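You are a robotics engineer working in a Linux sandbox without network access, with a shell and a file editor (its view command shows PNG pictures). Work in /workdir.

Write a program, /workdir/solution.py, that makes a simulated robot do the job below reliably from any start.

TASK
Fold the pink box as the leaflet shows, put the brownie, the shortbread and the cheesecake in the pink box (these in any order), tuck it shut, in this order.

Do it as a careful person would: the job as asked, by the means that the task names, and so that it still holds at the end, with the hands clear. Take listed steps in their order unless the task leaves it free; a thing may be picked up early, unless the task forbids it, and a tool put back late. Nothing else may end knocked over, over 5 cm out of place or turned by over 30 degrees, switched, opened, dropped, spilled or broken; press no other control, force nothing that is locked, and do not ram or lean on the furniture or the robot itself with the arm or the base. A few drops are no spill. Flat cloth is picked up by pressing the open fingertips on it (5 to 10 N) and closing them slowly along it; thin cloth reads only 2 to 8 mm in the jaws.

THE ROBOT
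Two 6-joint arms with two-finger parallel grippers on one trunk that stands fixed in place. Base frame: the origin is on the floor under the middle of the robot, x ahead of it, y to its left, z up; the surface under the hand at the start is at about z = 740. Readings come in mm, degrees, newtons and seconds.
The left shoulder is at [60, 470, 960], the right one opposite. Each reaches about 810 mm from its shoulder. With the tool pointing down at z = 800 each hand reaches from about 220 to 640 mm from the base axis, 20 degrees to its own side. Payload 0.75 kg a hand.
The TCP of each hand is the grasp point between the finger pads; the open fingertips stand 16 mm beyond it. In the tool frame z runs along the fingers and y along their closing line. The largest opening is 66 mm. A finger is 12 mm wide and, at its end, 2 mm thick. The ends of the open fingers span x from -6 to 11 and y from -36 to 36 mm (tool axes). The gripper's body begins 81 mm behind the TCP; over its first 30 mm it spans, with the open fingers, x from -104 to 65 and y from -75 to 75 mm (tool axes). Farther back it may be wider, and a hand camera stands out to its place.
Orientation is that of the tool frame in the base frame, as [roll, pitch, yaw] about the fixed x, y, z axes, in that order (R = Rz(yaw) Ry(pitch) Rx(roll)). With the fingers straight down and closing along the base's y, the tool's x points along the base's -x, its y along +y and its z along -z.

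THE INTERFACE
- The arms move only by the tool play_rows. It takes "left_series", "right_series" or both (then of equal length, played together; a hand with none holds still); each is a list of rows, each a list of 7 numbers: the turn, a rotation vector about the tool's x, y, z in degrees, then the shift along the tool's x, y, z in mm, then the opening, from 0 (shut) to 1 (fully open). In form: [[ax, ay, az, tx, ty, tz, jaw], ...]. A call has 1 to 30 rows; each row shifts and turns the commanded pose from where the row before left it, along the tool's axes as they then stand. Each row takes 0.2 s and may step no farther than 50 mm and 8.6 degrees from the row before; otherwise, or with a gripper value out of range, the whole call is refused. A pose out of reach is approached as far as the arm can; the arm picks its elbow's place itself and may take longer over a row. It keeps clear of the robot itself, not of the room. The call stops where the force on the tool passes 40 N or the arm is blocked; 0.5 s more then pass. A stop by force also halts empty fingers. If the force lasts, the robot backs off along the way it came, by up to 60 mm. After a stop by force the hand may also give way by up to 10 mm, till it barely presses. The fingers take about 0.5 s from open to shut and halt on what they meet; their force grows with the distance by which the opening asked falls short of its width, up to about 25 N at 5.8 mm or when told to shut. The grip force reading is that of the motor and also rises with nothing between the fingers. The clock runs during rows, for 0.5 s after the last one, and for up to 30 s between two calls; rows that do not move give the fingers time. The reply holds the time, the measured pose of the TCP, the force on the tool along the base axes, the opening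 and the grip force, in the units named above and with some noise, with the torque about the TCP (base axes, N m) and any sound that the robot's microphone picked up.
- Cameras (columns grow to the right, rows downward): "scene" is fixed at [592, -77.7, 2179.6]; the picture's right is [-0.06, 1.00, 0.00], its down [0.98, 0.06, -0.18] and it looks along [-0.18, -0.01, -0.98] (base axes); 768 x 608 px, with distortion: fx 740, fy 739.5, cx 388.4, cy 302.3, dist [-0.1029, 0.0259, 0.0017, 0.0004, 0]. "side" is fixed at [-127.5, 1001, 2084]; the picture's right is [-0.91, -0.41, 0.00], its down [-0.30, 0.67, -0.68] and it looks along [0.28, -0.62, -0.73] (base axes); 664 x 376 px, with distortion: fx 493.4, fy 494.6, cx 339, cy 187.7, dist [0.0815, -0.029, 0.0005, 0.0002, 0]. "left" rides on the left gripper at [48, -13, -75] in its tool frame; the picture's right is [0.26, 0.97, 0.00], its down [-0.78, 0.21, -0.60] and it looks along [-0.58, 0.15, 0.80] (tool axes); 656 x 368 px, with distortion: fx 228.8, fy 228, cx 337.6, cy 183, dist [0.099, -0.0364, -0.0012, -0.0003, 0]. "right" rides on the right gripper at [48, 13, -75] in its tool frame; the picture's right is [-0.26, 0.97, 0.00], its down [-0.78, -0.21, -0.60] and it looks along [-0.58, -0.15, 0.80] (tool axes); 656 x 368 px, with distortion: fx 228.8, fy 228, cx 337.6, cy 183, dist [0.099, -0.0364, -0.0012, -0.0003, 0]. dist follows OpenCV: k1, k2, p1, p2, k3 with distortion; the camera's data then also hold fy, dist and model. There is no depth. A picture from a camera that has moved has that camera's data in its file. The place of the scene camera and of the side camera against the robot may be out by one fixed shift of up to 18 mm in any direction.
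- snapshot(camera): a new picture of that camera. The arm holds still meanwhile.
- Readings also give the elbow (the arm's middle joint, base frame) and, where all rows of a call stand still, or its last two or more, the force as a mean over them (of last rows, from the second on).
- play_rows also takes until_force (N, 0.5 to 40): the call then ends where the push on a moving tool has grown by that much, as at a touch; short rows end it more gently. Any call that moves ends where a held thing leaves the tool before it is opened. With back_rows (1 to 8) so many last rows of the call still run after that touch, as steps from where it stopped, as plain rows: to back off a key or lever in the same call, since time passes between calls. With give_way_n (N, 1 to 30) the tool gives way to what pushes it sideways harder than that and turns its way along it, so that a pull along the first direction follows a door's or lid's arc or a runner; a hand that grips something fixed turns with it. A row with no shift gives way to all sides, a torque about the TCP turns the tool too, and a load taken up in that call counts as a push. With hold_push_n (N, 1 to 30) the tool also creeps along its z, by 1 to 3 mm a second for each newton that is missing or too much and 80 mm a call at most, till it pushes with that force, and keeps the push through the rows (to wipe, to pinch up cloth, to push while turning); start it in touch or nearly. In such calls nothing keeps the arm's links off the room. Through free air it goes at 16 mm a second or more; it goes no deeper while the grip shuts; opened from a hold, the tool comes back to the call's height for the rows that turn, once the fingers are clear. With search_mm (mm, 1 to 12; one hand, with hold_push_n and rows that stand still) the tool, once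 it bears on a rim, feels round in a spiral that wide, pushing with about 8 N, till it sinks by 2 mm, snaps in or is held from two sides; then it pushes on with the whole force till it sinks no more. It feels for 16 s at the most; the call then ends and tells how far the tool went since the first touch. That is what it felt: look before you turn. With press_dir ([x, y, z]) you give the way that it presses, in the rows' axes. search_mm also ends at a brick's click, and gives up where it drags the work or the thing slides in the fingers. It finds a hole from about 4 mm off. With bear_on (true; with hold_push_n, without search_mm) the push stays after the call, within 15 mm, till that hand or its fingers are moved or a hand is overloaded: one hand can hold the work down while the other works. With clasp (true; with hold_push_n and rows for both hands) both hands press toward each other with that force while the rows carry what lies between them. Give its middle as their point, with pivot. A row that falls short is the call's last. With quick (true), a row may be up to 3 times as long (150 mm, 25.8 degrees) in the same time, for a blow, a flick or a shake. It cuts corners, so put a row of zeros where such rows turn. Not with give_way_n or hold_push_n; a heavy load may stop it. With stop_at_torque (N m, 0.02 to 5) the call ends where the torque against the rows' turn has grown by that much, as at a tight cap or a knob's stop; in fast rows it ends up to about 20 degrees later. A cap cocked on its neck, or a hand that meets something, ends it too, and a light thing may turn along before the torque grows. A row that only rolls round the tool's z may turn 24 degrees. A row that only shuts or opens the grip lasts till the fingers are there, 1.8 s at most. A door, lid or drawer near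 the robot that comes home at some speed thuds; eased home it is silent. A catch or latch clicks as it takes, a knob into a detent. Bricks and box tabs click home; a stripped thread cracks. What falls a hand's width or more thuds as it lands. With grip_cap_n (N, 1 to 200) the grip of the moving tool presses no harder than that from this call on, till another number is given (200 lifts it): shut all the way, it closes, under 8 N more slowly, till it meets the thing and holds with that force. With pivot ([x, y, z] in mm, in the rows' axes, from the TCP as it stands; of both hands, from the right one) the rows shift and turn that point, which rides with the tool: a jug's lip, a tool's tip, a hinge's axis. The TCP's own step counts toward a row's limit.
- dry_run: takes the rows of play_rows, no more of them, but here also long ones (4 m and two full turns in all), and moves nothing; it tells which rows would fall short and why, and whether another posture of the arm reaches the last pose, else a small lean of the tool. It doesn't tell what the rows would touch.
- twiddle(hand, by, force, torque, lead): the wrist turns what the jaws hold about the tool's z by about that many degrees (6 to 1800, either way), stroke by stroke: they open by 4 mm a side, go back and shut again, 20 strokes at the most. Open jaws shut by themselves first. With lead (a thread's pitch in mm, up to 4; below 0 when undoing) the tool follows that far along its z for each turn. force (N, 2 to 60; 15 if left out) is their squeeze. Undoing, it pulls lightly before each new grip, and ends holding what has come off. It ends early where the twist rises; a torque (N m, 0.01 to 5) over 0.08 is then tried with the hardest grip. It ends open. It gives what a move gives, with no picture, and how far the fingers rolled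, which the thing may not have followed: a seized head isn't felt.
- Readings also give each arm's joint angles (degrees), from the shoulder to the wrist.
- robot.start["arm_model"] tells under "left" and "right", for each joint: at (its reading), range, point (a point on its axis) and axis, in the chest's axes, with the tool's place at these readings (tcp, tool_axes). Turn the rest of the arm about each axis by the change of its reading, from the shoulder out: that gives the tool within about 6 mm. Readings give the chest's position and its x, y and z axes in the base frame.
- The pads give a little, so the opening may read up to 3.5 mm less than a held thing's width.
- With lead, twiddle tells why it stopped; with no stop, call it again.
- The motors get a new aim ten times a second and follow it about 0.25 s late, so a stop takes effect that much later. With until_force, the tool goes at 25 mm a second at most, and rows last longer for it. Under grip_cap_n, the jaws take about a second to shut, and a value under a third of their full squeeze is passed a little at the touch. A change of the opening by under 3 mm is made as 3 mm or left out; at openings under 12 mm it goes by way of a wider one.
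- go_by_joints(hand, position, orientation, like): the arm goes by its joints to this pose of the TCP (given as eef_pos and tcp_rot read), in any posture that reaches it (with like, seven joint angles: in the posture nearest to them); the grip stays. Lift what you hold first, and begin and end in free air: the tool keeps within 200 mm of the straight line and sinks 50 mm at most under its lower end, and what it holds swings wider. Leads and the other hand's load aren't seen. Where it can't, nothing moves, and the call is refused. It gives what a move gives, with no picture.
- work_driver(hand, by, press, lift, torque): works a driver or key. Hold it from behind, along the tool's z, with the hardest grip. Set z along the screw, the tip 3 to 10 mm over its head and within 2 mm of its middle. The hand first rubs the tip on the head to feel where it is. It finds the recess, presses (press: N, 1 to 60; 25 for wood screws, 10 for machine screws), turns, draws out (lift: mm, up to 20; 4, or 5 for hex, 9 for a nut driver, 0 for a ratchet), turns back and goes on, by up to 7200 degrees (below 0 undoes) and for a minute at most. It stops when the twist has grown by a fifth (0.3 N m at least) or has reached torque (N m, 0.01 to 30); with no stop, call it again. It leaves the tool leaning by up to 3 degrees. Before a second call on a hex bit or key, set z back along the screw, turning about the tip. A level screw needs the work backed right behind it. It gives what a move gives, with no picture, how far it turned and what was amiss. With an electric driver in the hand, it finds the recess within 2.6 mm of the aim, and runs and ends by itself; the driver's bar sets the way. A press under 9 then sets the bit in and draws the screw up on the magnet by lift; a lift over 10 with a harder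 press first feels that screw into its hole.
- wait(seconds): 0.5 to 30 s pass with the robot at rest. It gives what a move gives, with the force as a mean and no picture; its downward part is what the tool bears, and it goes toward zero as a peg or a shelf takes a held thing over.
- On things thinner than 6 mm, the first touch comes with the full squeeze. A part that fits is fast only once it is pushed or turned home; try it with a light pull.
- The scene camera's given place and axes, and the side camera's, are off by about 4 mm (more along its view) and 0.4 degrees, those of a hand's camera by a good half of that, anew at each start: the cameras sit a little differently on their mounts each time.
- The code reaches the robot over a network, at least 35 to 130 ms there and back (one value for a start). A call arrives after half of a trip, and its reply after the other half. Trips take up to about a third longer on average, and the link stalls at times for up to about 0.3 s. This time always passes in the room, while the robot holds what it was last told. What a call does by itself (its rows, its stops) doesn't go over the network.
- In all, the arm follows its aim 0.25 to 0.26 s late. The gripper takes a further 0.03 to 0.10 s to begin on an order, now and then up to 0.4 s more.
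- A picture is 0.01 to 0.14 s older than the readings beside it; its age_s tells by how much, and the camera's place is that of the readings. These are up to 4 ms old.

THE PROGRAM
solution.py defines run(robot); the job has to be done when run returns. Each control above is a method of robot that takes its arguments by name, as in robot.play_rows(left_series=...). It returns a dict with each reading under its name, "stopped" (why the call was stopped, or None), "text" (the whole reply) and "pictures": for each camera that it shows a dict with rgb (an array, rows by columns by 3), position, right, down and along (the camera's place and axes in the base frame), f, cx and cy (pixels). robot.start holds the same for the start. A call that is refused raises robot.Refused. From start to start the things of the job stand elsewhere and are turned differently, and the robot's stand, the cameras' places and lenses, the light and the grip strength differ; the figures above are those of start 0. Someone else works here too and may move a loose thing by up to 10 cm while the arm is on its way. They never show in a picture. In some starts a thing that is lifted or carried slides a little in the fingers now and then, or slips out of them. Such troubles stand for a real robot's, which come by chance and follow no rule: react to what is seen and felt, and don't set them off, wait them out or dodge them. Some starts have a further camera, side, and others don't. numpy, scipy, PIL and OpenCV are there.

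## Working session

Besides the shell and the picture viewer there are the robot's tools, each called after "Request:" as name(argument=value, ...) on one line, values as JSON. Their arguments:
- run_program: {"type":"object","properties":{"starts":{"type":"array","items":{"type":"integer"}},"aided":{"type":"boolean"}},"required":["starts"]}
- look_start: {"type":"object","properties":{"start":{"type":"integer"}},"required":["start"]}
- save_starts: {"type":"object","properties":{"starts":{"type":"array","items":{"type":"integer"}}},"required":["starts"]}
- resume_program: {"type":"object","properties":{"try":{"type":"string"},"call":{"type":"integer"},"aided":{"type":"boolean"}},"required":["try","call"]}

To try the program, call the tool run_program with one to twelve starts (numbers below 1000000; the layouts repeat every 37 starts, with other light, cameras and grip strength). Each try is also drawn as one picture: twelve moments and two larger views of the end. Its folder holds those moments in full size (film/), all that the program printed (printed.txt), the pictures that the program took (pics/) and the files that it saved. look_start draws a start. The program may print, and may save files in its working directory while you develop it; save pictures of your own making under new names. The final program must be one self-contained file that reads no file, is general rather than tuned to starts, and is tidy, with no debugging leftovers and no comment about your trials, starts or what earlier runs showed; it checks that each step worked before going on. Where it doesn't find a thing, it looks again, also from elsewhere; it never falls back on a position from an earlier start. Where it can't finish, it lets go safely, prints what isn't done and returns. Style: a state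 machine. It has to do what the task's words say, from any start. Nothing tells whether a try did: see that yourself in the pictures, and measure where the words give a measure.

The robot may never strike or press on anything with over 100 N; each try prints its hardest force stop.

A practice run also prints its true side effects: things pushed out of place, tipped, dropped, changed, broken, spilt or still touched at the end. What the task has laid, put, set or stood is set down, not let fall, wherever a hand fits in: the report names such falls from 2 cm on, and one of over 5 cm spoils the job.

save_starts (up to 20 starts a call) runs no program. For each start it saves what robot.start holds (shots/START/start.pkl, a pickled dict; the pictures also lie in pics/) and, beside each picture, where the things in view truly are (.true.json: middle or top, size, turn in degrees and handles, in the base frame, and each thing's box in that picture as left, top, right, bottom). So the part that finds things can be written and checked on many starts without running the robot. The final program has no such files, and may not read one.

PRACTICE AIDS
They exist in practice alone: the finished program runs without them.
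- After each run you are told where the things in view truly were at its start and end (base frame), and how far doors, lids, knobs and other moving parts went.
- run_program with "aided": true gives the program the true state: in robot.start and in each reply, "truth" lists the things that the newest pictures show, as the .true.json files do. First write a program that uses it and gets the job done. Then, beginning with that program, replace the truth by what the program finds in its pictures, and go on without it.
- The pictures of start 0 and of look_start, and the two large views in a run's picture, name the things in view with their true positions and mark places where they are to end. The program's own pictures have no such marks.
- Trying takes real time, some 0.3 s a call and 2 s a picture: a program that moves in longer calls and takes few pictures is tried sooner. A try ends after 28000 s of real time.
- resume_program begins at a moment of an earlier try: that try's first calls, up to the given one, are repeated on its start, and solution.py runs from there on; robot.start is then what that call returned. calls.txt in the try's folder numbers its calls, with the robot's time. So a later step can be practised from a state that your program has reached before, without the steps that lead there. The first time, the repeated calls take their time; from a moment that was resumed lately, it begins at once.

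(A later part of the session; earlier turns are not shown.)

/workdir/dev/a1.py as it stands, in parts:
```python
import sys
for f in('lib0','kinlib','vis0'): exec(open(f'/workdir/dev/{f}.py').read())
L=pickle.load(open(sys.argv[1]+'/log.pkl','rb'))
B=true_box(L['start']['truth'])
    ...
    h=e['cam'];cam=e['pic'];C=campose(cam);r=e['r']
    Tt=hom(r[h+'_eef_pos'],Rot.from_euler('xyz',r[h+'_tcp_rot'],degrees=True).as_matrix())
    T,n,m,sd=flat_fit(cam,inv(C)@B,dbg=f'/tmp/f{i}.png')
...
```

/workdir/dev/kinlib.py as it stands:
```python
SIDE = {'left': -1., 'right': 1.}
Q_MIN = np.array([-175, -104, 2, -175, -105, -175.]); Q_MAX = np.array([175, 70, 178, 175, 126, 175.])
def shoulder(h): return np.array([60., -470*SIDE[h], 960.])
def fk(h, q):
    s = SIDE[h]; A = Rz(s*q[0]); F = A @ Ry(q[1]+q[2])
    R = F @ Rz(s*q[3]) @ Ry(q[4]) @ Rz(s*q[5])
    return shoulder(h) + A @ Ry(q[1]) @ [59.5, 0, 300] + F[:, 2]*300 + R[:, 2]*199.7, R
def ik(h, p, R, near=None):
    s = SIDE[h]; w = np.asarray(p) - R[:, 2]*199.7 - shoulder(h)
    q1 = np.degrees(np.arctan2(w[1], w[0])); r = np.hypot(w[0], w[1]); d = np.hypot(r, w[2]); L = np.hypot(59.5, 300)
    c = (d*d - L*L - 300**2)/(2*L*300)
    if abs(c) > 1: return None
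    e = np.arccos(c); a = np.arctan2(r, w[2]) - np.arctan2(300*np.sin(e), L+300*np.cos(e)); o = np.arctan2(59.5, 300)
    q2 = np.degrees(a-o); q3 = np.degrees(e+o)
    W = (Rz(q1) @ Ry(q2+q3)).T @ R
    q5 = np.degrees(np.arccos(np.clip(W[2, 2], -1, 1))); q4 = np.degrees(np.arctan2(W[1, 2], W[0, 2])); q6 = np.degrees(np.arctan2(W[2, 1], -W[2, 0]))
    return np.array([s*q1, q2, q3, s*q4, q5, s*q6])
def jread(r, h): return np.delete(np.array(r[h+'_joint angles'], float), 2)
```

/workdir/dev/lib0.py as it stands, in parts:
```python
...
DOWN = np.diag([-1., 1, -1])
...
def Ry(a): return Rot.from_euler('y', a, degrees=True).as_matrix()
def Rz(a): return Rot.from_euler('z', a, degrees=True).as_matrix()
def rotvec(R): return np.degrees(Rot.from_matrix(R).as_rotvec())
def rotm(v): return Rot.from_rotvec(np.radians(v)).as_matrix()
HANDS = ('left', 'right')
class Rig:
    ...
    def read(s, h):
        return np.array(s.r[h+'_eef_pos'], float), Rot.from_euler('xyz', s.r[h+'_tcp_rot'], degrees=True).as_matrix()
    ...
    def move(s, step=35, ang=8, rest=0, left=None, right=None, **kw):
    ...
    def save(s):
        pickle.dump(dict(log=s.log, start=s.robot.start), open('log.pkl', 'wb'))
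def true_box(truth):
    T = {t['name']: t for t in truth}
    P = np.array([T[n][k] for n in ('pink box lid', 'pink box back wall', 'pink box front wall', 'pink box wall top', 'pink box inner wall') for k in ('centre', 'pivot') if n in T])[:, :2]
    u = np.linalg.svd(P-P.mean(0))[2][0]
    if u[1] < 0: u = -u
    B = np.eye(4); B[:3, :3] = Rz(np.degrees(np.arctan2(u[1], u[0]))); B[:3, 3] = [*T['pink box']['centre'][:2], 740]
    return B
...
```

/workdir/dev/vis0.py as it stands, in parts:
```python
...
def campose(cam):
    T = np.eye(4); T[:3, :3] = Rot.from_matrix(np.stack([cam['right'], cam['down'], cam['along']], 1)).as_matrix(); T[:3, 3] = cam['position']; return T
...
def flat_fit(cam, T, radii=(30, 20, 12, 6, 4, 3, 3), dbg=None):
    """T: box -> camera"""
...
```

View /tmp/a.png

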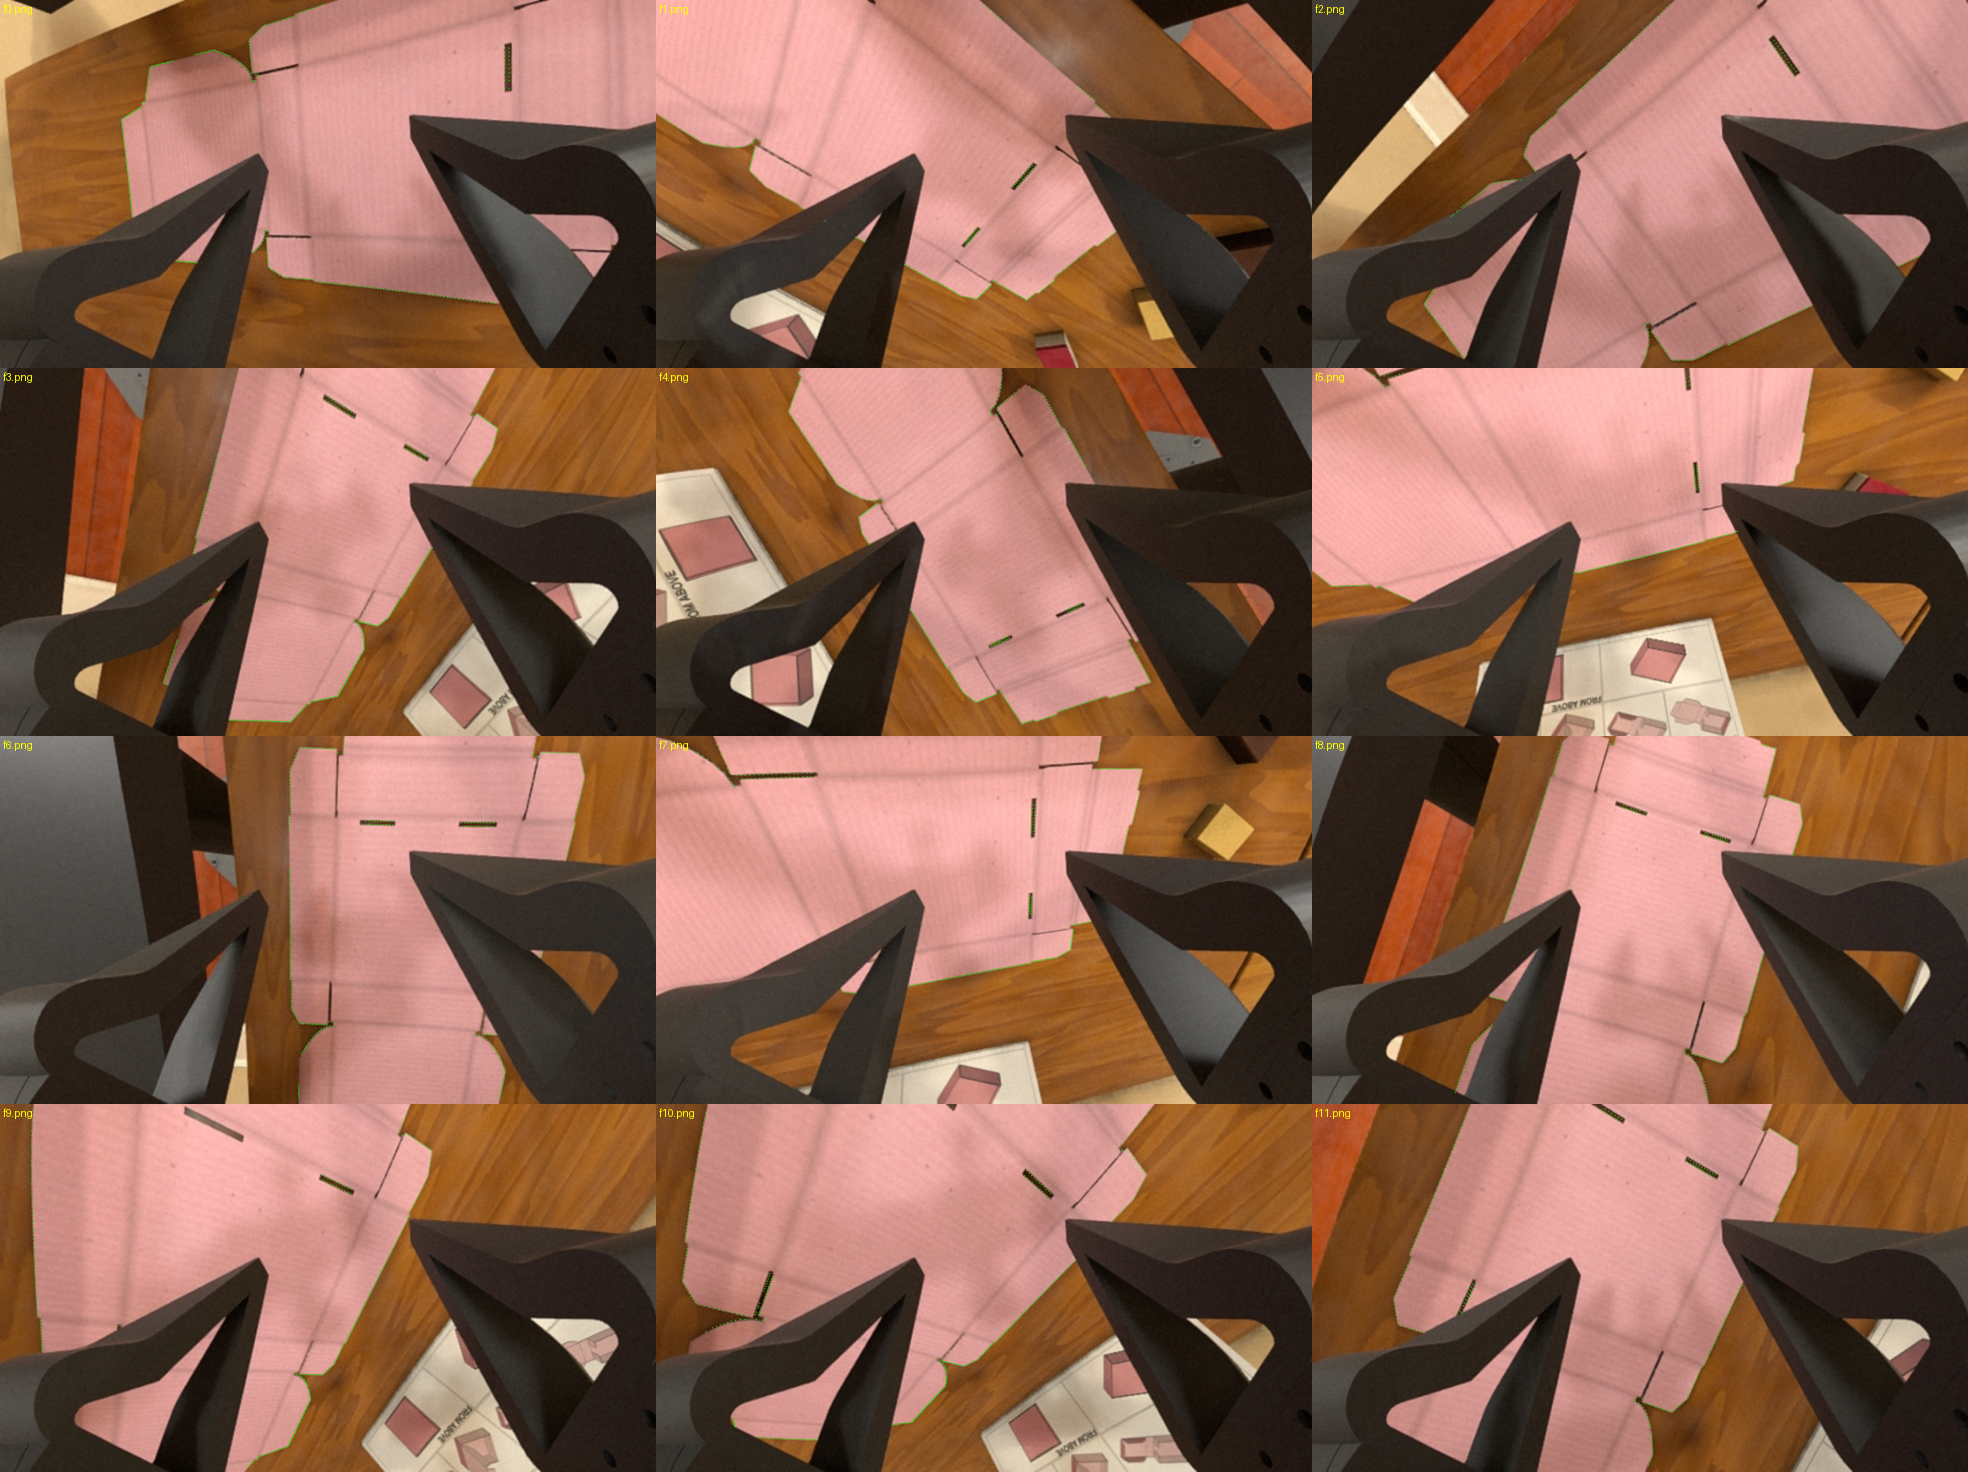

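```bash
cd /workdir; cat > dev/a2.py <<'E'
import sys
for f in('lib0','kinlib','vis0'): exec(open(f'/workdir/dev/{f}.py').read())
from scipy.optimize import least_squares
np.set_printoptions(precision=2)
def grav(h,q):
    s=SIDE[h];p,R=fk(h,q);A=Rz(s*q[0]);e=A@Ry(q[1])@[59.5,0,300];F=A@Ry(q[1]+q[2]);w=e+F[:,2]*300
    m=[(0.8,e*.65),(0.7,e+F[:,2]*160),(0.8,w+R[:,2]*90-R[:,0]*10)]
    t=lambda ms,o,ax: sum(np.cross(c-o,[0,0,-9.81*k])@ax for k,c in ms)/1000
    return np.array([0,t(m,0*e,A[:,1]),t(m[1:],e,A[:,1]),t(m[2:],w,s*F[:,2]),t(m[2:],w,F@Rz(s*q[3])[:,1]),t(m[2:],w,s*R[:,2])])
for run in sys.argv[1:]:
  L=pickle.load(open(run+'/log.pkl','rb'))
  B=true_box(L['start']['truth'])
  for h in HANDS:
    D=[];qp=None;dq=None
    for e in L['log']:
        q=jread(e['r'],h)
        if e['kind']=='move':
            if qp is not None: dq=q-qp
            qp=q;continue
        if e['cam']!=h: continue
        cam=e['pic'];C=campose(cam);r=e['r']
        Tt=hom(r[h+'_eef_pos'],Rot.from_euler('xyz',r[h+'_tcp_rot'],degrees=True).as_matrix())
        T,n,m,sd=flat_fit(cam,inv(C)@B)
        if n>150 and m<.25: D.append((q,inv(Tt)@C,B@inv(T),np.sign(dq),grav(h,q)))
    M=D[0][1]
    for name,use in(('dq',[1,0,0,0,0]),('dq+cam',[1,1,0,0,0]),('dq+cam+box',[1,1,1,0,0]),('+sag',[1,1,1,1,0]),('+lash',[1,1,1,1,1])):
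        pri=np.repeat([3,1,1,.5,.5],6)*np.repeat(use,6)+1e-6; pri[6:9]*=2;pri[9:12]*=.3;pri[15:18]*=.2
        def res(x):
            out=[]
            for q,_,C,sg,g in D:
                T=hom(*fk(h,q+x[:6]+x[18:24]*g+x[24:]*sg))@hom(x[6:9],rotm(x[9:12]))@M
                E=hom(x[12:15]+B[:3,3],rotm(x[15:18]))@hom(-B[:3,3],np.eye(3))@C
                a=T@inv(M);b=E@inv(M)
                out.append([*(a[:3,3]-b[:3,3]),*(3*rotvec(a[:3,:3]@b[:3,:3].T))])
            return np.array(out)
        x=least_squares(lambda x:np.r_[res(x*pri).ravel()/.5,x],np.zeros(30),loss='soft_l1').x*pri
        print(run,h,len(D),name,'rms',np.sqrt((res(x)**2).mean(0)),x.reshape(5,6)[np.array(use)>0].round(2).tolist())
E
python3 dev/a2.py runs/004_start8 runs/004_start14
```

```text
runs/004_start8 left 19 dq rms [1.36 1.45 3.6  1.82 1.57 0.92] [[0.76, -0.78, 1.38, -1.03, -2.02, 3.08]]
runs/004_start8 left 19 dq+cam rms [1.1  1.29 3.44 1.46 1.23 0.33] [[0.72, -0.09, 0.35, -0.72, -1.69, 2.88], [-0.43, 0.71, -2.47, 0.36, -0.31, -0.02]]
runs/004_start8 left 19 dq+cam+box rms [1.19 1.21 3.37 1.43 1.06 0.2 ] [[0.64, -0.11, 0.32, -0.59, -1.64, 2.86], [-0.26, 0.04, -2.8, 0.02, -0.26, -0.02], [0.02, 0.29, 0.7, 0.12, 0.41, -0.09]]
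runs/004_start8 left 19 +sag rms [1.14 1.28 3.26 1.47 1.   0.18] [[0.62, 0.95, -0.14, -0.65, -1.66, 2.87], [0.08, 0.19, -2.42, 0.08, -0.18, -0.02], [-0.0, 0.3, 0.36, 0.1, 0.4, -0.08], [-0.0, -0.12, 0.16, 0.46, 0.07, -0.01]]
runs/004_start8 left 19 +lash rms [1.08 1.27 3.32 1.45 0.99 0.17] [[0.64, 1.24, -0.93, -0.69, -1.66, 2.85], [-0.06, 0.19, -2.36, 0.09, -0.19, -0.02], [0.03, 0.33, 0.41, 0.12, 0.35, -0.1], [-0.0, -0.15, 0.38, 0.45, 0.13, -0.01], [0.0, 0.02, -0.02, -0.02, -0.03, -0.01]]
runs/004_start8 right 21 dq rms [2.04 1.19 0.74 0.33 0.47 0.28] [[0.23, 0.16, -0.21, -0.43, 0.47, 1.53]]
runs/004_start8 right 21 dq+cam rms [0.72 0.6  0.56 0.23 0.47 0.2 ] [[-0.04, 0.17, -0.06, -0.47, 0.26, 1.27], [1.52, 2.46, -0.43, 0.12, 0.05, 0.01]]
runs/004_start8 right 21 dq+cam+box rms [0.67 0.37 0.4  0.22 0.47 0.17] [[-0.01, -0.01, 0.28, -0.23, 0.16, 1.43], [1.29, 2.31, -0.33, 0.06, 0.05, 0.01], [-1.96, -0.17, -0.34, 0.15, 0.2, -0.24]]
runs/004_start8 right 21 +sag rms [0.66 0.38 0.39 0.19 0.48 0.17] [[-0.04, 0.19, 0.32, -0.25, 0.16, 1.45], [1.31, 2.3, -0.6, 0.05, 0.04, 0.01], [-1.36, -0.04, -0.16, 0.17, 0.18, -0.3], [0.0, -0.02, -0.04, -0.33, -0.03, -0.02]]
runs/004_start8 right 21 +lash rms [0.64 0.38 0.38 0.19 0.48 0.18] [[-0.03, 0.11, 0.36, -0.25, 0.18, 1.46], [1.25, 2.32, -0.42, 0.05, 0.04, 0.01], [-1.57, -0.08, -0.13, 0.17, 0.18, -0.29], [0.0, -0.01, -0.05, -0.28, 0.01, -0.01], [0.02, -0.0, -0.0, 0.01, 0.01, -0.02]]
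runs/004_start14 left 21 dq rms [1.87 1.55 4.94 2.42 1.82 0.59] [[-0.4, 0.33, -0.25, -0.5, 1.26, -0.16]]
runs/004_start14 left 21 dq+cam rms [1.79 1.69 4.95 2.18 1.69 0.48] [[-0.44, 0.1, 0.13, -0.56, 1.04, -0.16], [0.79, 0.13, 0.9, -0.27, 0.0, 0.0]]
runs/004_start14 left 21 dq+cam+box rms [1.73 1.5  4.76 2.16 1.58 0.38] [[-0.32, 1.22, -0.91, -0.56, 0.92, -0.15], [-0.44, -0.08, 2.15, -0.08, 0.04, 0.0], [0.85, -2.73, -7.17, -0.18, -0.17, -0.06]]
runs/004_start14 left 21 +sag rms [1.53 1.44 4.01 1.99 1.12 0.45] [[-0.33, -3.59, 7.09, -0.46, 0.95, -0.09], [-0.31, 0.04, 0.41, -0.3, -0.07, 0.0], [0.7, -2.8, -2.47, -0.32, -0.15, -0.03], [-0.0, 0.5, -2.19, -1.07, -0.02, -0.06]]
runs/004_start14 left 21 +lash rms [1.45 1.38 3.83 1.84 1.03 0.45] [[-0.29, -2.17, 5.29, -0.48, 1.04, -0.08], [-0.83, -0.45, 0.38, -0.16, -0.15, 0.0], [0.63, -2.17, -2.74, -0.24, -0.2, -0.02], [-0.0, 0.34, -1.65, -0.95, -0.34, -0.14], [0.01, 0.04, -0.02, -0.0, 0.16, -0.03]]
runs/004_start14 right 21 dq rms [0.88 1.39 0.75 0.73 0.79 0.39] [[-1.33, 0.51, -0.49, 1.82, 0.82, -1.1]]
runs/004_start14 right 21 dq+cam rms [0.7  1.11 0.57 0.54 0.72 0.35] [[-1.24, 0.17, -0.14, 1.76, 0.6, -0.98], [-1.56, -0.14, 0.56, 0.02, 0.29, -0.01]]
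runs/004_start14 right 21 dq+cam+box rms [0.65 0.56 0.46 0.26 0.47 0.3 ] [[-0.94, -0.25, 0.44, 1.81, 0.55, -0.32], [-1.9, -0.08, 1.22, -0.18, 0.15, -0.0], [-3.49, -0.11, -0.1, 0.01, -0.02, -0.45]]
runs/004_start14 right 21 +sag rms [0.65 0.55 0.45 0.24 0.46 0.3 ] [[-0.93, -0.31, 0.63, 1.81, 0.56, -0.32], [-1.88, -0.08, 0.95, -0.17, 0.13, -0.0], [-3.65, -0.12, 0.13, 0.0, -0.01, -0.43], [-0.0, 0.01, -0.05, -0.17, -0.1, -0.0]]
runs/004_start14 right 21 +lash rms [0.64 0.54 0.46 0.25 0.46 0.3 ] [[-0.95, -0.31, 0.4, 1.82, 0.57, -0.32], [-1.88, -0.08, 0.99, -0.18, 0.13, -0.0], [-3.49, -0.11, 0.12, 0.01, -0.01, -0.45], [-0.0, 0.01, 0.01, -0.14, -0.1, -0.0], [0.0, 0.01, 0.03, 0.01, 0.01, 0.01]]
```

```bash
cd /workdir; cat > dev/e2.py <<'E'
def run(robot):
    np.set_printoptions(precision=2)
    g = Rig(robot); rng = np.random.default_rng(1)
    def rep(tag):
        for h in HANDS:
            qc = ik(h, *g.cmd[h]); q = jread(g.r, h)
            print(tag, h[0], 'q', q, 'e', qc-q, 'ep', g.cmd[h][0]-g.read(h)[0], 'F', g.r[h+'_force'], g.r[h+'_ft_torque'], g.r['time_s'])
    rep('start')
    g.move(left=[([380, 200, 850], DOWN)], right=[([380, -200, 850], DOWN)], rest=2); rep('go')
    for k in range(3):
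        g.r = robot.wait(seconds=2); rep('wait')
    q0 = {h: ik(h, *g.cmd[h]) for h in HANDS}
    for amp in (1, 2, 3, 5, 4, 3, 2, 1, 0, -1, -3, 0, .5, 1):
        d = amp*np.array([1, -1, 1, 1, 1, 1.])
        g.move(**{h: [fk(h, q0[h]+d)] for h in HANDS}, rest=1); rep('d%.1f' % amp)
    for tgt in ([300, 400, 850], [550, 400, 850], [520, 150, 800], [330, 150, 800], [330, 150, 1000], [450, 200, 800]):
        g.move(left=[(tgt, DOWN)], right=[(np.array(tgt)*[1, -1, 1], DOWN)], rest=1, step=20); rep('t')
    g.save()
E
cat dev/lib0.py dev/kinlib.py dev/e2.py > solution.py
```

```text
(no output)
```

Request:
run_program(starts=[8])

```text
start 8: the program ran to its end; ended at 42 s after 24 calls; force stops 0; side effects: none; picture: runs/005_start8/film.png
truly, at the start (base frame, mm): pink box middle [403.0, -156.0, 741.0], turned 179.0 degrees; brownie middle [291.0, 159.0, 751.0], turned -125.0 degrees; pink box inside top [403.0, -158.0, 743.0], turned 179.0 degrees; shortbread middle [394.0, 163.0, 749.0], turned 60.0 degrees; cheesecake middle [539.0, 135.0, 751.0], turned 57.0 degrees; pink box right side middle [286.0, -154.0, 741.0], turned to 0.0 degrees (shut 90.0, open 0.0); pink box right front ear middle [288.0, -32.0, 741.0], turned to -0.0 degrees (shut 90.0, open 0.0); pink box front wall middle [405.0, -34.0, 741.0], turned to -0.0 degrees (shut 90.0, open 0.0); pink box wall top middle [405.0, -5.0, 741.0], turned to -0.0 degrees (shut 90.0, open 0.0); pink box right back ear middle [284.0, -276.0, 741.0], turned to 0.0 degrees (shut 90.0, open 0.0); pink box inner wall middle [406.0, 24.0, 741.0], turned to 0.0 degrees (shut 90.0, open 0.0); pink box back wall middle [401.0, -278.0, 741.0], turned to -0.0 degrees (shut 90.0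, open 0.0); pink box left side middle [520.0, -158.0, 741.0], turned to 0.0 degrees (shut 90.0, open 0.0); pink box left front ear middle [522.0, -35.0, 741.0], turned to -0.0 degrees (shut 90.0, open 0.0); pink box right lid wing middle [292.0, -397.0, 741.0], turned to 0.0 degrees (shut 90.0, open 0.0); pink box left back ear middle [518.0, -280.0, 741.0], turned to 0.0 degrees (shut 90.0, open 0.0)
truly, at the end (base frame, mm): pink box middle [403.0, -156.0, 741.0], turned 179.0 degrees; brownie middle [291.0, 159.0, 751.0], turned -125.0 degrees; pink box inside top [403.0, -158.0, 743.0], turned 179.0 degrees; shortbread middle [394.0, 163.0, 749.0], turned 60.0 degrees; cheesecake middle [539.0, 135.0, 751.0], turned 57.0 degrees; pink box left side middle [520.0, -158.0, 741.0], turned to 0.0 degrees (shut 90.0, open 0.0); pink box back wall middle [401.0, -278.0, 741.0], turned to -0.0 degrees (shut 90.0, open 0.0); pink box left back ear middle [518.0, -280.0, 741.0], turned to 0.0 degrees (shut 90.0, open 0.0); pink box right side middle [286.0, -154.0, 741.0], turned to 0.0 degrees (shut 90.0, open 0.0); pink box front wall middle [405.0, -34.0, 741.0], turned to -0.0 degrees (shut 90.0, open 0.0); pink box inner wall middle [406.0, 24.0, 741.0], turned to 0.0 degrees (shut 90.0, open 0.0); pink box right back ear middle [284.0, -276.0, 741.0], turned to 0.0 degrees (shut 90.0, open 0.0); pink box left front ear middle [522.0, -35.0, 741.0], turned to -0.0 degrees (shut 90.0, open 0.0); pink box lid middle [399.0, -395.0, 741.0], turned to 0.0 degrees (shut 90.0, open 0.0); pink box wall top middle [405.0, -5.0, 741.0], turned to -0.0 degrees (shut 90.0, open 0.0); pink box left lid wing middle [506.0, -400.0, 741.0], turned to 0.0 degrees (shut 90.0,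 open 0.0)
truly, parts that move: pink box right side turns from 90 (shut) to 0 (open) degrees: 0 at the start, 0 to 0 on the way, 0 at the end; pink box right front ear turns from 90 (shut) to 0 (open) degrees: -0 at the start, -0 to -0 on the way, -0 at the end; pink box front wall turns from 90 (shut) to 0 (open) degrees: -0 at the start, -0 to -0 on the way, -0 at the end; pink box wall top turns from 90 (shut) to 0 (open) degrees: -0 at the start, -0 to -0 on the way, -0 at the end; pink box right back ear turns from 90 (shut) to 0 (open) degrees: 0 at the start, 0 to 0 on the way, 0 at the end; pink box inner wall turns from 90 (shut) to 0 (open) degrees: 0 at the start, 0 to 0 on the way, 0 at the end; pink box back wall turns from 90 (shut) to 0 (open) degrees: -0 at the start, -0 to -0 on the way, -0 at the end; pink box left side turns from 90 (shut) to 0 (open) degrees: 0 at the start, 0 to 0 on the way, 0 at the end
9
d0.0 r q [ 40.   23.4 100.6   0.4  56.3  39.7] e [ 0.16 -1.19  0.68 -0.4   0.21  0.46] ep [-2.2 -1.7  5.7] F [5.1, 3.0, -2.1] [0.05, -0.09, 0.08] 21.9
d0.5 l q [ 40.3  22.6 101.    0.7  57.7  40.5] e [ 0.36 -0.89  0.78 -0.2  -0.69  0.16] ep [-2.03 -1.2   3.27] F [2.0, -1.6, -1.6] [0.01, -0.06, 0.04] 22.8
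d0.5 r q [ 40.3  22.8 101.1   1.2  57.1  39.8] e [ 0.36 -1.09  0.68 -0.7  -0.09  0.86] ep [-1.73 -0.7   5.07] F [4.6, 3.9, -1.7] [0.03, -0.06, 0.05] 22.8
d1.0 l q [ 40.8  22.1 101.6   1.1  57.7  40.7] e [ 0.36 -0.89  0.68 -0.1  -0.19  0.46] ep [-3.38 -0.32  3.65] F [4.9, -3.8, -1.9] [0.0, -0.06, -0.12] 23.8
d1.0 r q [ 40.8  22.1 101.9   1.6  57.2  40.5] e [ 0.36 -0.89  0.38 -0.6   0.31  0.66] ep [-1.88 -0.88  4.75] F [5.5, 4.3, -2.1] [0.02, -0.09, 0.07] 23.8
t l q [ 16.6  -3.3 138.5   1.1  44.7  15.6] e [-0.34 -0.53  0.72 -1.1  -0.1   0.66] ep [-2.7  5.1 -0.5] F [4.0, -1.4, -1.5] [0.02, 0.05, 0.03] 26.7
t r q [ 16.6  -3.  138.8   1.1  44.6  16.1] e [-0.34 -0.83  0.42 -1.1   0.    0.16] ep [-0.6 -4.5  2.1] F [4.2, 1.9, -2.1] [0.0, 0.06, -0.05] 26.7
t l q [ 8.4 35.  79.4  1.  66.   7.8] e [-0.27  0.01 -0.44 -1.    0.03  0.33] ep [3.  5.1 2.2] F [-7.0, 0.9, 0.2] [-0.01, -0.08, 0.05] 30.1
t r q [ 8.2 34.6 80.3  1.  65.6  7.7] e [-0.07  0.41 -1.34 -1.    0.43  0.43] ep [ 5.7 -3.4  3.2] F [-7.4, -1.5, -0.4] [0.03, -0.09, -0.07] 30.1
t l q [34.7 52.6 55.5  0.5 72.3 34.3] e [ 0.12  0.36 -0.3  -0.5  -0.46  0.52] ep [ 1.6 -0.8 -2.1] F [-7.6, 5.4, 2.1] [-0.05, -0.06, -0.07] 33.4
t r q [34.7 52.7 55.4  0.7 72.3 34.3] e [ 0.12  0.26 -0.2  -0.7  -0.46  0.52] ep [ 2.2 -0.1 -1.3] F [-7.6, -4.8, 0.9] [0.11, 0.01, 0.02] 33.4
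t l q [ 49.7  28.6 102.8   0.1  49.1  49.5] e [ 0.14 -0.7   0.5  -0.1  -0.3   0.34] ep [-0.9 -0.6  3.1] F [3.9, -4.0, -2.8] [0.03, 0.03, -0.04] 36.2
t r q [ 49.7  28.7 102.8   0.5  49.1  49.4] e [ 0.14 -0.8   0.5  -0.5  -0.3   0.44] ep [ 0.1 -0.7  3.6] F [3.8, 5.2, -2.5] [-0.03, 0.1, 0.04] 36.2
t l q [49.6 12.6 86.2  0.1 82.3 49.6] e [ 0.24 -0.41 -0.54 -0.1  -0.15  0.24] ep [ 0.7 -2.7  5.8] F [0.3, 0.4, -2.1] [-0.07, -0.02, -0.02] 38.9
t r q [49.6 13.  86.2  0.4 82.2 49.5] e [ 0.24 -0.81 -0.54 -0.4  -0.05  0.34] ep [1.  1.1 8.8] F [0.5, -0.3, -2.8] [0.03, 0.02, 0.01] 38.9
t l q [34.8 35.9 87.9  0.3 56.5 34.5] e [-0.1   0.31 -0.25 -0.3  -0.37  0.2 ] ep [ 2.6 -0.1 -1.5] F [-4.4, 2.7, 1.7] [0.1, 0.01, 0.02] 42.1
t r q [34.8 36.  88.2  0.6 56.3 34.5] e [-0.1   0.21 -0.55 -0.6  -0.17  0.2 ] ep [ 4.1 -0.7  0.2] F [-5.8, -4.5, 1.1] [-0.04, 0.02, -0.05] 42.1
```

```bash
cd /workdir; cat $(ls -d runs/* | tail -1)/printed.txt
```

```text
start l q [50.1  7.1 79.1  0.  95.  49.9] e [-0.02 -0.04  0.06  0.03 -0.02  0.07] ep [0. 0. 0.] F [-0.2, 0.2, 0.5] [-0.02, -0.03, 0.0] 0.0
start r q [60.2 12.9 73.6  0.1 94.7 59.9] e [-0.01  0.03  0.08 -0.08 -0.14 -0.01] ep [0. 0. 0.] F [0.2, 0.1, 0.5] [0.01, -0.02, -0.03] 0.0
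go l q [ 40.5  22.2 100.3   0.2  57.1  40.2] e [-0.34  0.01  0.98 -0.2  -0.59 -0.04] ep [-1.3  4.7 -4.1] F [0.3, -0.9, 2.6] [0.07, 0.04, 0.08] 2.6
go r q [ 40.2  21.8 100.7   0.6  56.7  39.9] e [-0.04  0.41  0.58 -0.6  -0.19  0.26] ep [-1.7 -4.2 -5.4] F [0.0, 0.7, 2.5] [-0.07, -0.01, -0.04] 2.6
wait l q [ 40.4  22.2 100.4   0.2  57.1  40.2] e [-0.24  0.01  0.88 -0.2  -0.59 -0.04] ep [-1.   4.3 -3.6] F [0.7, -1.5, 2.4] [0.07, 0.04, 0.05] 5.1
wait r q [ 40.2  21.8 100.7   0.6  56.7  39.9] e [-0.04  0.41  0.58 -0.6  -0.19  0.26] ep [-1.3 -3.9 -4.9] F [-0.4, 0.9, 1.8] [-0.03, 0.0, -0.02] 5.1
wait l q [ 40.4  22.3 100.4   0.2  57.1  40.2] e [-0.24 -0.09  0.88 -0.2  -0.59 -0.04] ep [-0.8  3.9 -3.2] F [0.1, -0.1, 1.9] [0.08, 0.0, 0.06] 7.7
wait r q [ 40.2  21.9 100.8   0.6  56.7  39.9] e [-0.04  0.31  0.48 -0.6  -0.19  0.26] ep [-1.2 -3.4 -4.5] F [-0.5, 0.3, 0.9] [-0.03, -0.02, -0.03] 7.7
wait l q [ 40.4  22.3 100.5   0.2  57.1  40.2] e [-0.24 -0.09  0.78 -0.2  -0.59 -0.04] ep [-0.7  3.7 -2.8] F [0.0, -0.8, 1.2] [0.05, 0.0, 0.04] 10.2
wait r q [ 40.2  21.9 100.8   0.6  56.7  39.9] e [-0.04  0.31  0.48 -0.6  -0.19  0.26] ep [-1.  -3.2 -4.1] F [0.2, -0.3, 2.1] [-0.02, 0.0, -0.01] 10.2
d1.0 l q [ 40.7  22.1 101.8   1.   57.3  40.5] e [ 0.46 -0.89  0.48  0.    0.21  0.66] ep [-3.78 -0.92  4.25] F [4.9, -3.5, -3.4] [0.01, -0.1, -0.07] 11.2
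d1.0 r q [ 41.   21.9 101.9   1.3  57.5  40.8] e [ 0.16 -0.69  0.38 -0.3   0.01  0.36] ep [-1.28 -1.08  3.25] F [4.0, 2.8, -1.6] [0.05, -0.09, 0.06] 11.2
d2.0 l q [ 41.7  21.1 102.8   2.   58.4  41.6] e [ 0.46 -0.89  0.48  0.    0.11  0.56] ep [-3.71 -0.72  3.83] F [4.9, -3.2, -2.3] [-0.04, -0.13, -0.09] 12.1
d2.0 r q [ 41.8  21.1 102.7   2.3  58.6  41.5] e [ 0.36 -0.89  0.58 -0.3  -0.09  0.66] ep [-2.21 -0.38  3.73] F [4.2, 3.6, -2.0] [-0.01, -0.08, 0.07] 12.1
d3.0 l q [ 42.8  20.1 103.7   3.   59.6  42.6] e [ 0.36 -0.89  0.58  0.   -0.09  0.56] ep [-3.27 -0.39  3.54] F [4.1, -3.2, -1.8] [-0.02, -0.07, -0.11] 13.1
d3.0 r q [ 42.9  20.1 103.7   3.3  59.6  42.6] e [ 0.26 -0.89  0.58 -0.3  -0.09  0.56] ep [-1.97 -0.91  3.74] F [4.4, 4.1, -2.1] [-0.01, -0.06, 0.04] 13.1
d5.0 l q [ 44.8  17.9 105.9   4.9  61.4  44.8] e [ 0.36 -0.69  0.38  0.1   0.11  0.36] ep [-3.25 -0.44  2.83] F [4.3, -3.1, -1.7] [-0.02, -0.08, -0.07] 14.0
d5.0 r q [ 45.1  18.1 105.6   5.2  61.8  44.8] e [ 0.06 -0.89  0.68 -0.2  -0.29  0.36] ep [-1.75 -1.76  2.53] F [4.0, 2.7, -1.3] [0.02, -0.08, 0.05] 14.0
d4.0 l q [ 44.4  17.9 105.6   4.3  60.8  44.1] e [-0.24  0.31 -0.32 -0.3  -0.29  0.06] ep [ 3.34  0.17 -0.93] F [-1.7, 2.5, -0.2] [0.05, 0.02, 0.09] 15.0
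d4.0 r q [ 44.3  18.1 105.6   4.6  60.6  44.1] e [-0.14  0.11 -0.32 -0.6  -0.09  0.06] ep [ 3.04 -0.37 -0.03] F [-2.2, -1.2, -0.2] [0.04, 0.05, -0.06] 15.0
d3.0 l q [ 43.4  18.8 104.8   3.3  59.6  43.1] e [-0.24  0.41 -0.52 -0.3  -0.09  0.06] ep [ 4.23  0.21 -0.06] F [-4.3, 3.0, 0.2] [0.04, 0.06, 0.09] 15.9
d3.0 r q [ 43.4  18.7 104.9   3.6  59.7  43.1] e [-0.24  0.51 -0.62 -0.6  -0.19  0.06] ep [ 4.83  0.29 -0.66] F [-3.9, -2.8, 1.1] [-0.02, 0.07, -0.09] 15.9
d2.0 l q [ 42.5  19.8 103.6   2.4  58.9  42.1] e [-0.34  0.41 -0.32 -0.4  -0.39  0.06] ep [ 4.49  0.88 -1.47] F [-3.9, 2.6, 0.7] [0.01, 0.07, 0.08] 16.9
d2.0 r q [ 42.2  19.8 103.8   2.7  58.7  42. ] e [-0.04  0.41 -0.52 -0.7  -0.19  0.16] ep [ 3.99  0.22 -1.07] F [-3.6, -2.9, 1.0] [0.01, 0.05, -0.08] 16.9
d1.0 l q [ 41.3  20.8 102.6   1.6  58.1  40.9] e [-0.14  0.41 -0.32 -0.6  -0.59  0.26] ep [ 4.02  0.18 -1.85] F [-3.8, 2.5, -0.3] [-0.03, 0.07, 0.07] 17.8
d1.0 r q [ 41.1  20.8 102.9   1.9  57.7  40.9] e [ 0.06  0.41 -0.62 -0.9  -0.19  0.26] ep [ 4.22  0.52 -0.55] F [-5.1, -4.3, 0.6] [0.02, 0.08, -0.06] 17.8
d0.0 l q [ 40.3  21.7 101.6   0.4  56.9  40. ] e [-0.14  0.51 -0.32 -0.4  -0.39  0.16] ep [ 3.3  0.2 -2.4] F [-3.4, 3.0, 1.4] [0.0, 0.07, 0.01] 18.8
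d0.0 r q [ 40.3  21.8 101.9   0.6  56.8  40.3] e [-0.14  0.41 -0.62 -0.6  -0.29 -0.14] ep [5.1 0.5 0. ] F [-4.7, -3.4, 0.1] [-0.03, 0.06, -0.09] 18.8
d-1.0 l q [ 39.3  22.7 100.6  -0.4  55.9  38.9] e [-0.14  0.51 -0.32 -0.6  -0.39  0.26] ep [ 3.62  0.45 -2.03] F [-5.0, 2.5, 0.9] [0.06, 0.11, 0.07] 19.8
d-1.0 r q [ 39.3  22.9 100.9  -0.2  55.6  38.9] e [-0.14  0.31 -0.62 -0.8  -0.09  0.26] ep [ 5.02 -0.45  0.57] F [-4.7, -2.9, 0.7] [-0.05, 0.09, -0.07] 19.8
d-3.0 l q [37.4 24.7 98.4 -2.5 54.2 37.1] e [-0.24  0.51 -0.12 -0.5  -0.69  0.06] ep [ 3.16  1.2  -3.51] F [-4.9, 2.7, 1.3] [0.05, 0.1, 0.1] 20.7
d-3.0 r q [37.1 24.9 98.8 -2.  53.6 36.8] e [ 0.06  0.31 -0.52 -1.   -0.09  0.36] ep [3.96 0.1  0.59] F [-4.3, -3.3, 0.6] [0.0, 0.05, -0.06] 20.7
d0.0 l q [ 39.8  23.  100.6   0.1  56.7  39.6] e [ 0.36 -0.79  0.68 -0.1  -0.19  0.56] ep [-3.3 -0.6  2.8] F [5.1, -3.2, -1.5] [0.02, -0.11, -0.04] 21.9
d0.0 r q [ 40.   23.4 100.6   0.4  56.3  39.7] e [ 0.16 -1.19  0.68 -0.4   0.21  0.46] ep [-2.2 -1.7  5.7] F [5.1, 3.0, -2.1] [0.05, -0.09, 0.08] 21.9
d0.5 l q [ 40.3  22.6 101.    0.7  57.7  40.5] e [ 0.36 -0.89  0.78 -0.2  -0.69  0.16] ep [-2.03 -1.2   3.27] F [2.0, -1.6, -1.6] [0.01, -0.06, 0.04] 22.8
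d0.5 r q [ 40.3  22.8 101.1   1.2  57.1  39.8] e [ 0.36 -1.09  0.68 -0.7  -0.09  0.86] ep [-1.73 -0.7   5.07] F [4.6, 3.9, -1.7] [0.03, -0.06, 0.05] 22.8
d1.0 l q [ 40.8  22.1 101.6   1.1  57.7  40.7] e [ 0.36 -0.89  0.68 -0.1  -0.19  0.46] ep [-3.38 -0.32  3.65] F [4.9, -3.8, -1.9] [0.0, -0.06, -0.12] 23.8
d1.0 r q [ 40.8  22.1 101.9   1.6  57.2  40.5] e [ 0.36 -0.89  0.38 -0.6   0.31  0.66] ep [-1.88 -0.88  4.75] F [5.5, 4.3, -2.1] [0.02, -0.09, 0.07] 23.8
t l q [ 16.6  -3.3 138.5   1.1  44.7  15.6] e [-0.34 -0.53  0.72 -1.1  -0.1   0.66] ep [-2.7  5.1 -0.5] F [4.0, -1.4, -1.5] [0.02, 0.05, 0.03] 26.7
t r q [ 16.6  -3.  138.8   1.1  44.6  16.1] e [-0.34 -0.83  0.42 -1.1   0.    0.16] ep [-0.6 -4.5  2.1] F [4.2, 1.9, -2.1] [0.0, 0.06, -0.05] 26.7
t l q [ 8.4 35.  79.4  1.  66.   7.8] e [-0.27  0.01 -0.44 -1.    0.03  0.33] ep [3.  5.1 2.2] F [-7.0, 0.9, 0.2] [-0.01, -0.08, 0.05] 30.1
t r q [ 8.2 34.6 80.3  1.  65.6  7.7] e [-0.07  0.41 -1.34 -1.    0.43  0.43] ep [ 5.7 -3.4  3.2] F [-7.4, -1.5, -0.4] [0.03, -0.09, -0.07] 30.1
t l q [34.7 52.6 55.5  0.5 72.3 34.3] e [ 0.12  0.36 -0.3  -0.5  -0.46  0.52] ep [ 1.6 -0.8 -2.1] F [-7.6, 5.4, 2.1] [-0.05, -0.06, -0.07] 33.4
t r q [34.7 52.7 55.4  0.7 72.3 34.3] e [ 0.12  0.26 -0.2  -0.7  -0.46  0.52] ep [ 2.2 -0.1 -1.3] F [-7.6, -4.8, 0.9] [0.11, 0.01, 0.02] 33.4
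t l q [ 49.7  28.6 102.8   0.1  49.1  49.5] e [ 0.14 -0.7   0.5  -0.1  -0.3   0.34] ep [-0.9 -0.6  3.1] F [3.9, -4.0, -2.8] [0.03, 0.03, -0.04] 36.2
t r q [ 49.7  28.7 102.8   0.5  49.1  49.4] e [ 0.14 -0.8   0.5  -0.5  -0.3   0.44] ep [ 0.1 -0.7  3.6] F [3.8, 5.2, -2.5] [-0.03, 0.1, 0.04] 36.2
t l q [49.6 12.6 86.2  0.1 82.3 49.6] e [ 0.24 -0.41 -0.54 -0.1  -0.15  0.24] ep [ 0.7 -2.7  5.8] F [0.3, 0.4, -2.1] [-0.07, -0.02, -0.02] 38.9
t r q [49.6 13.  86.2  0.4 82.2 49.5] e [ 0.24 -0.81 -0.54 -0.4  -0.05  0.34] ep [1.  1.1 8.8] F [0.5, -0.3, -2.8] [0.03, 0.02, 0.01] 38.9
t l q [34.8 35.9 87.9  0.3 56.5 34.5] e [-0.1   0.31 -0.25 -0.3  -0.37  0.2 ] ep [ 2.6 -0.1 -1.5] F [-4.4, 2.7, 1.7] [0.1, 0.01, 0.02] 42.1
t r q [34.8 36.  88.2  0.6 56.3 34.5] e [-0.1   0.21 -0.55 -0.6  -0.17  0.2 ] ep [ 4.1 -0.7  0.2] F [-5.8, -4.5, 1.1] [-0.04, 0.02, -0.05] 42.1
```

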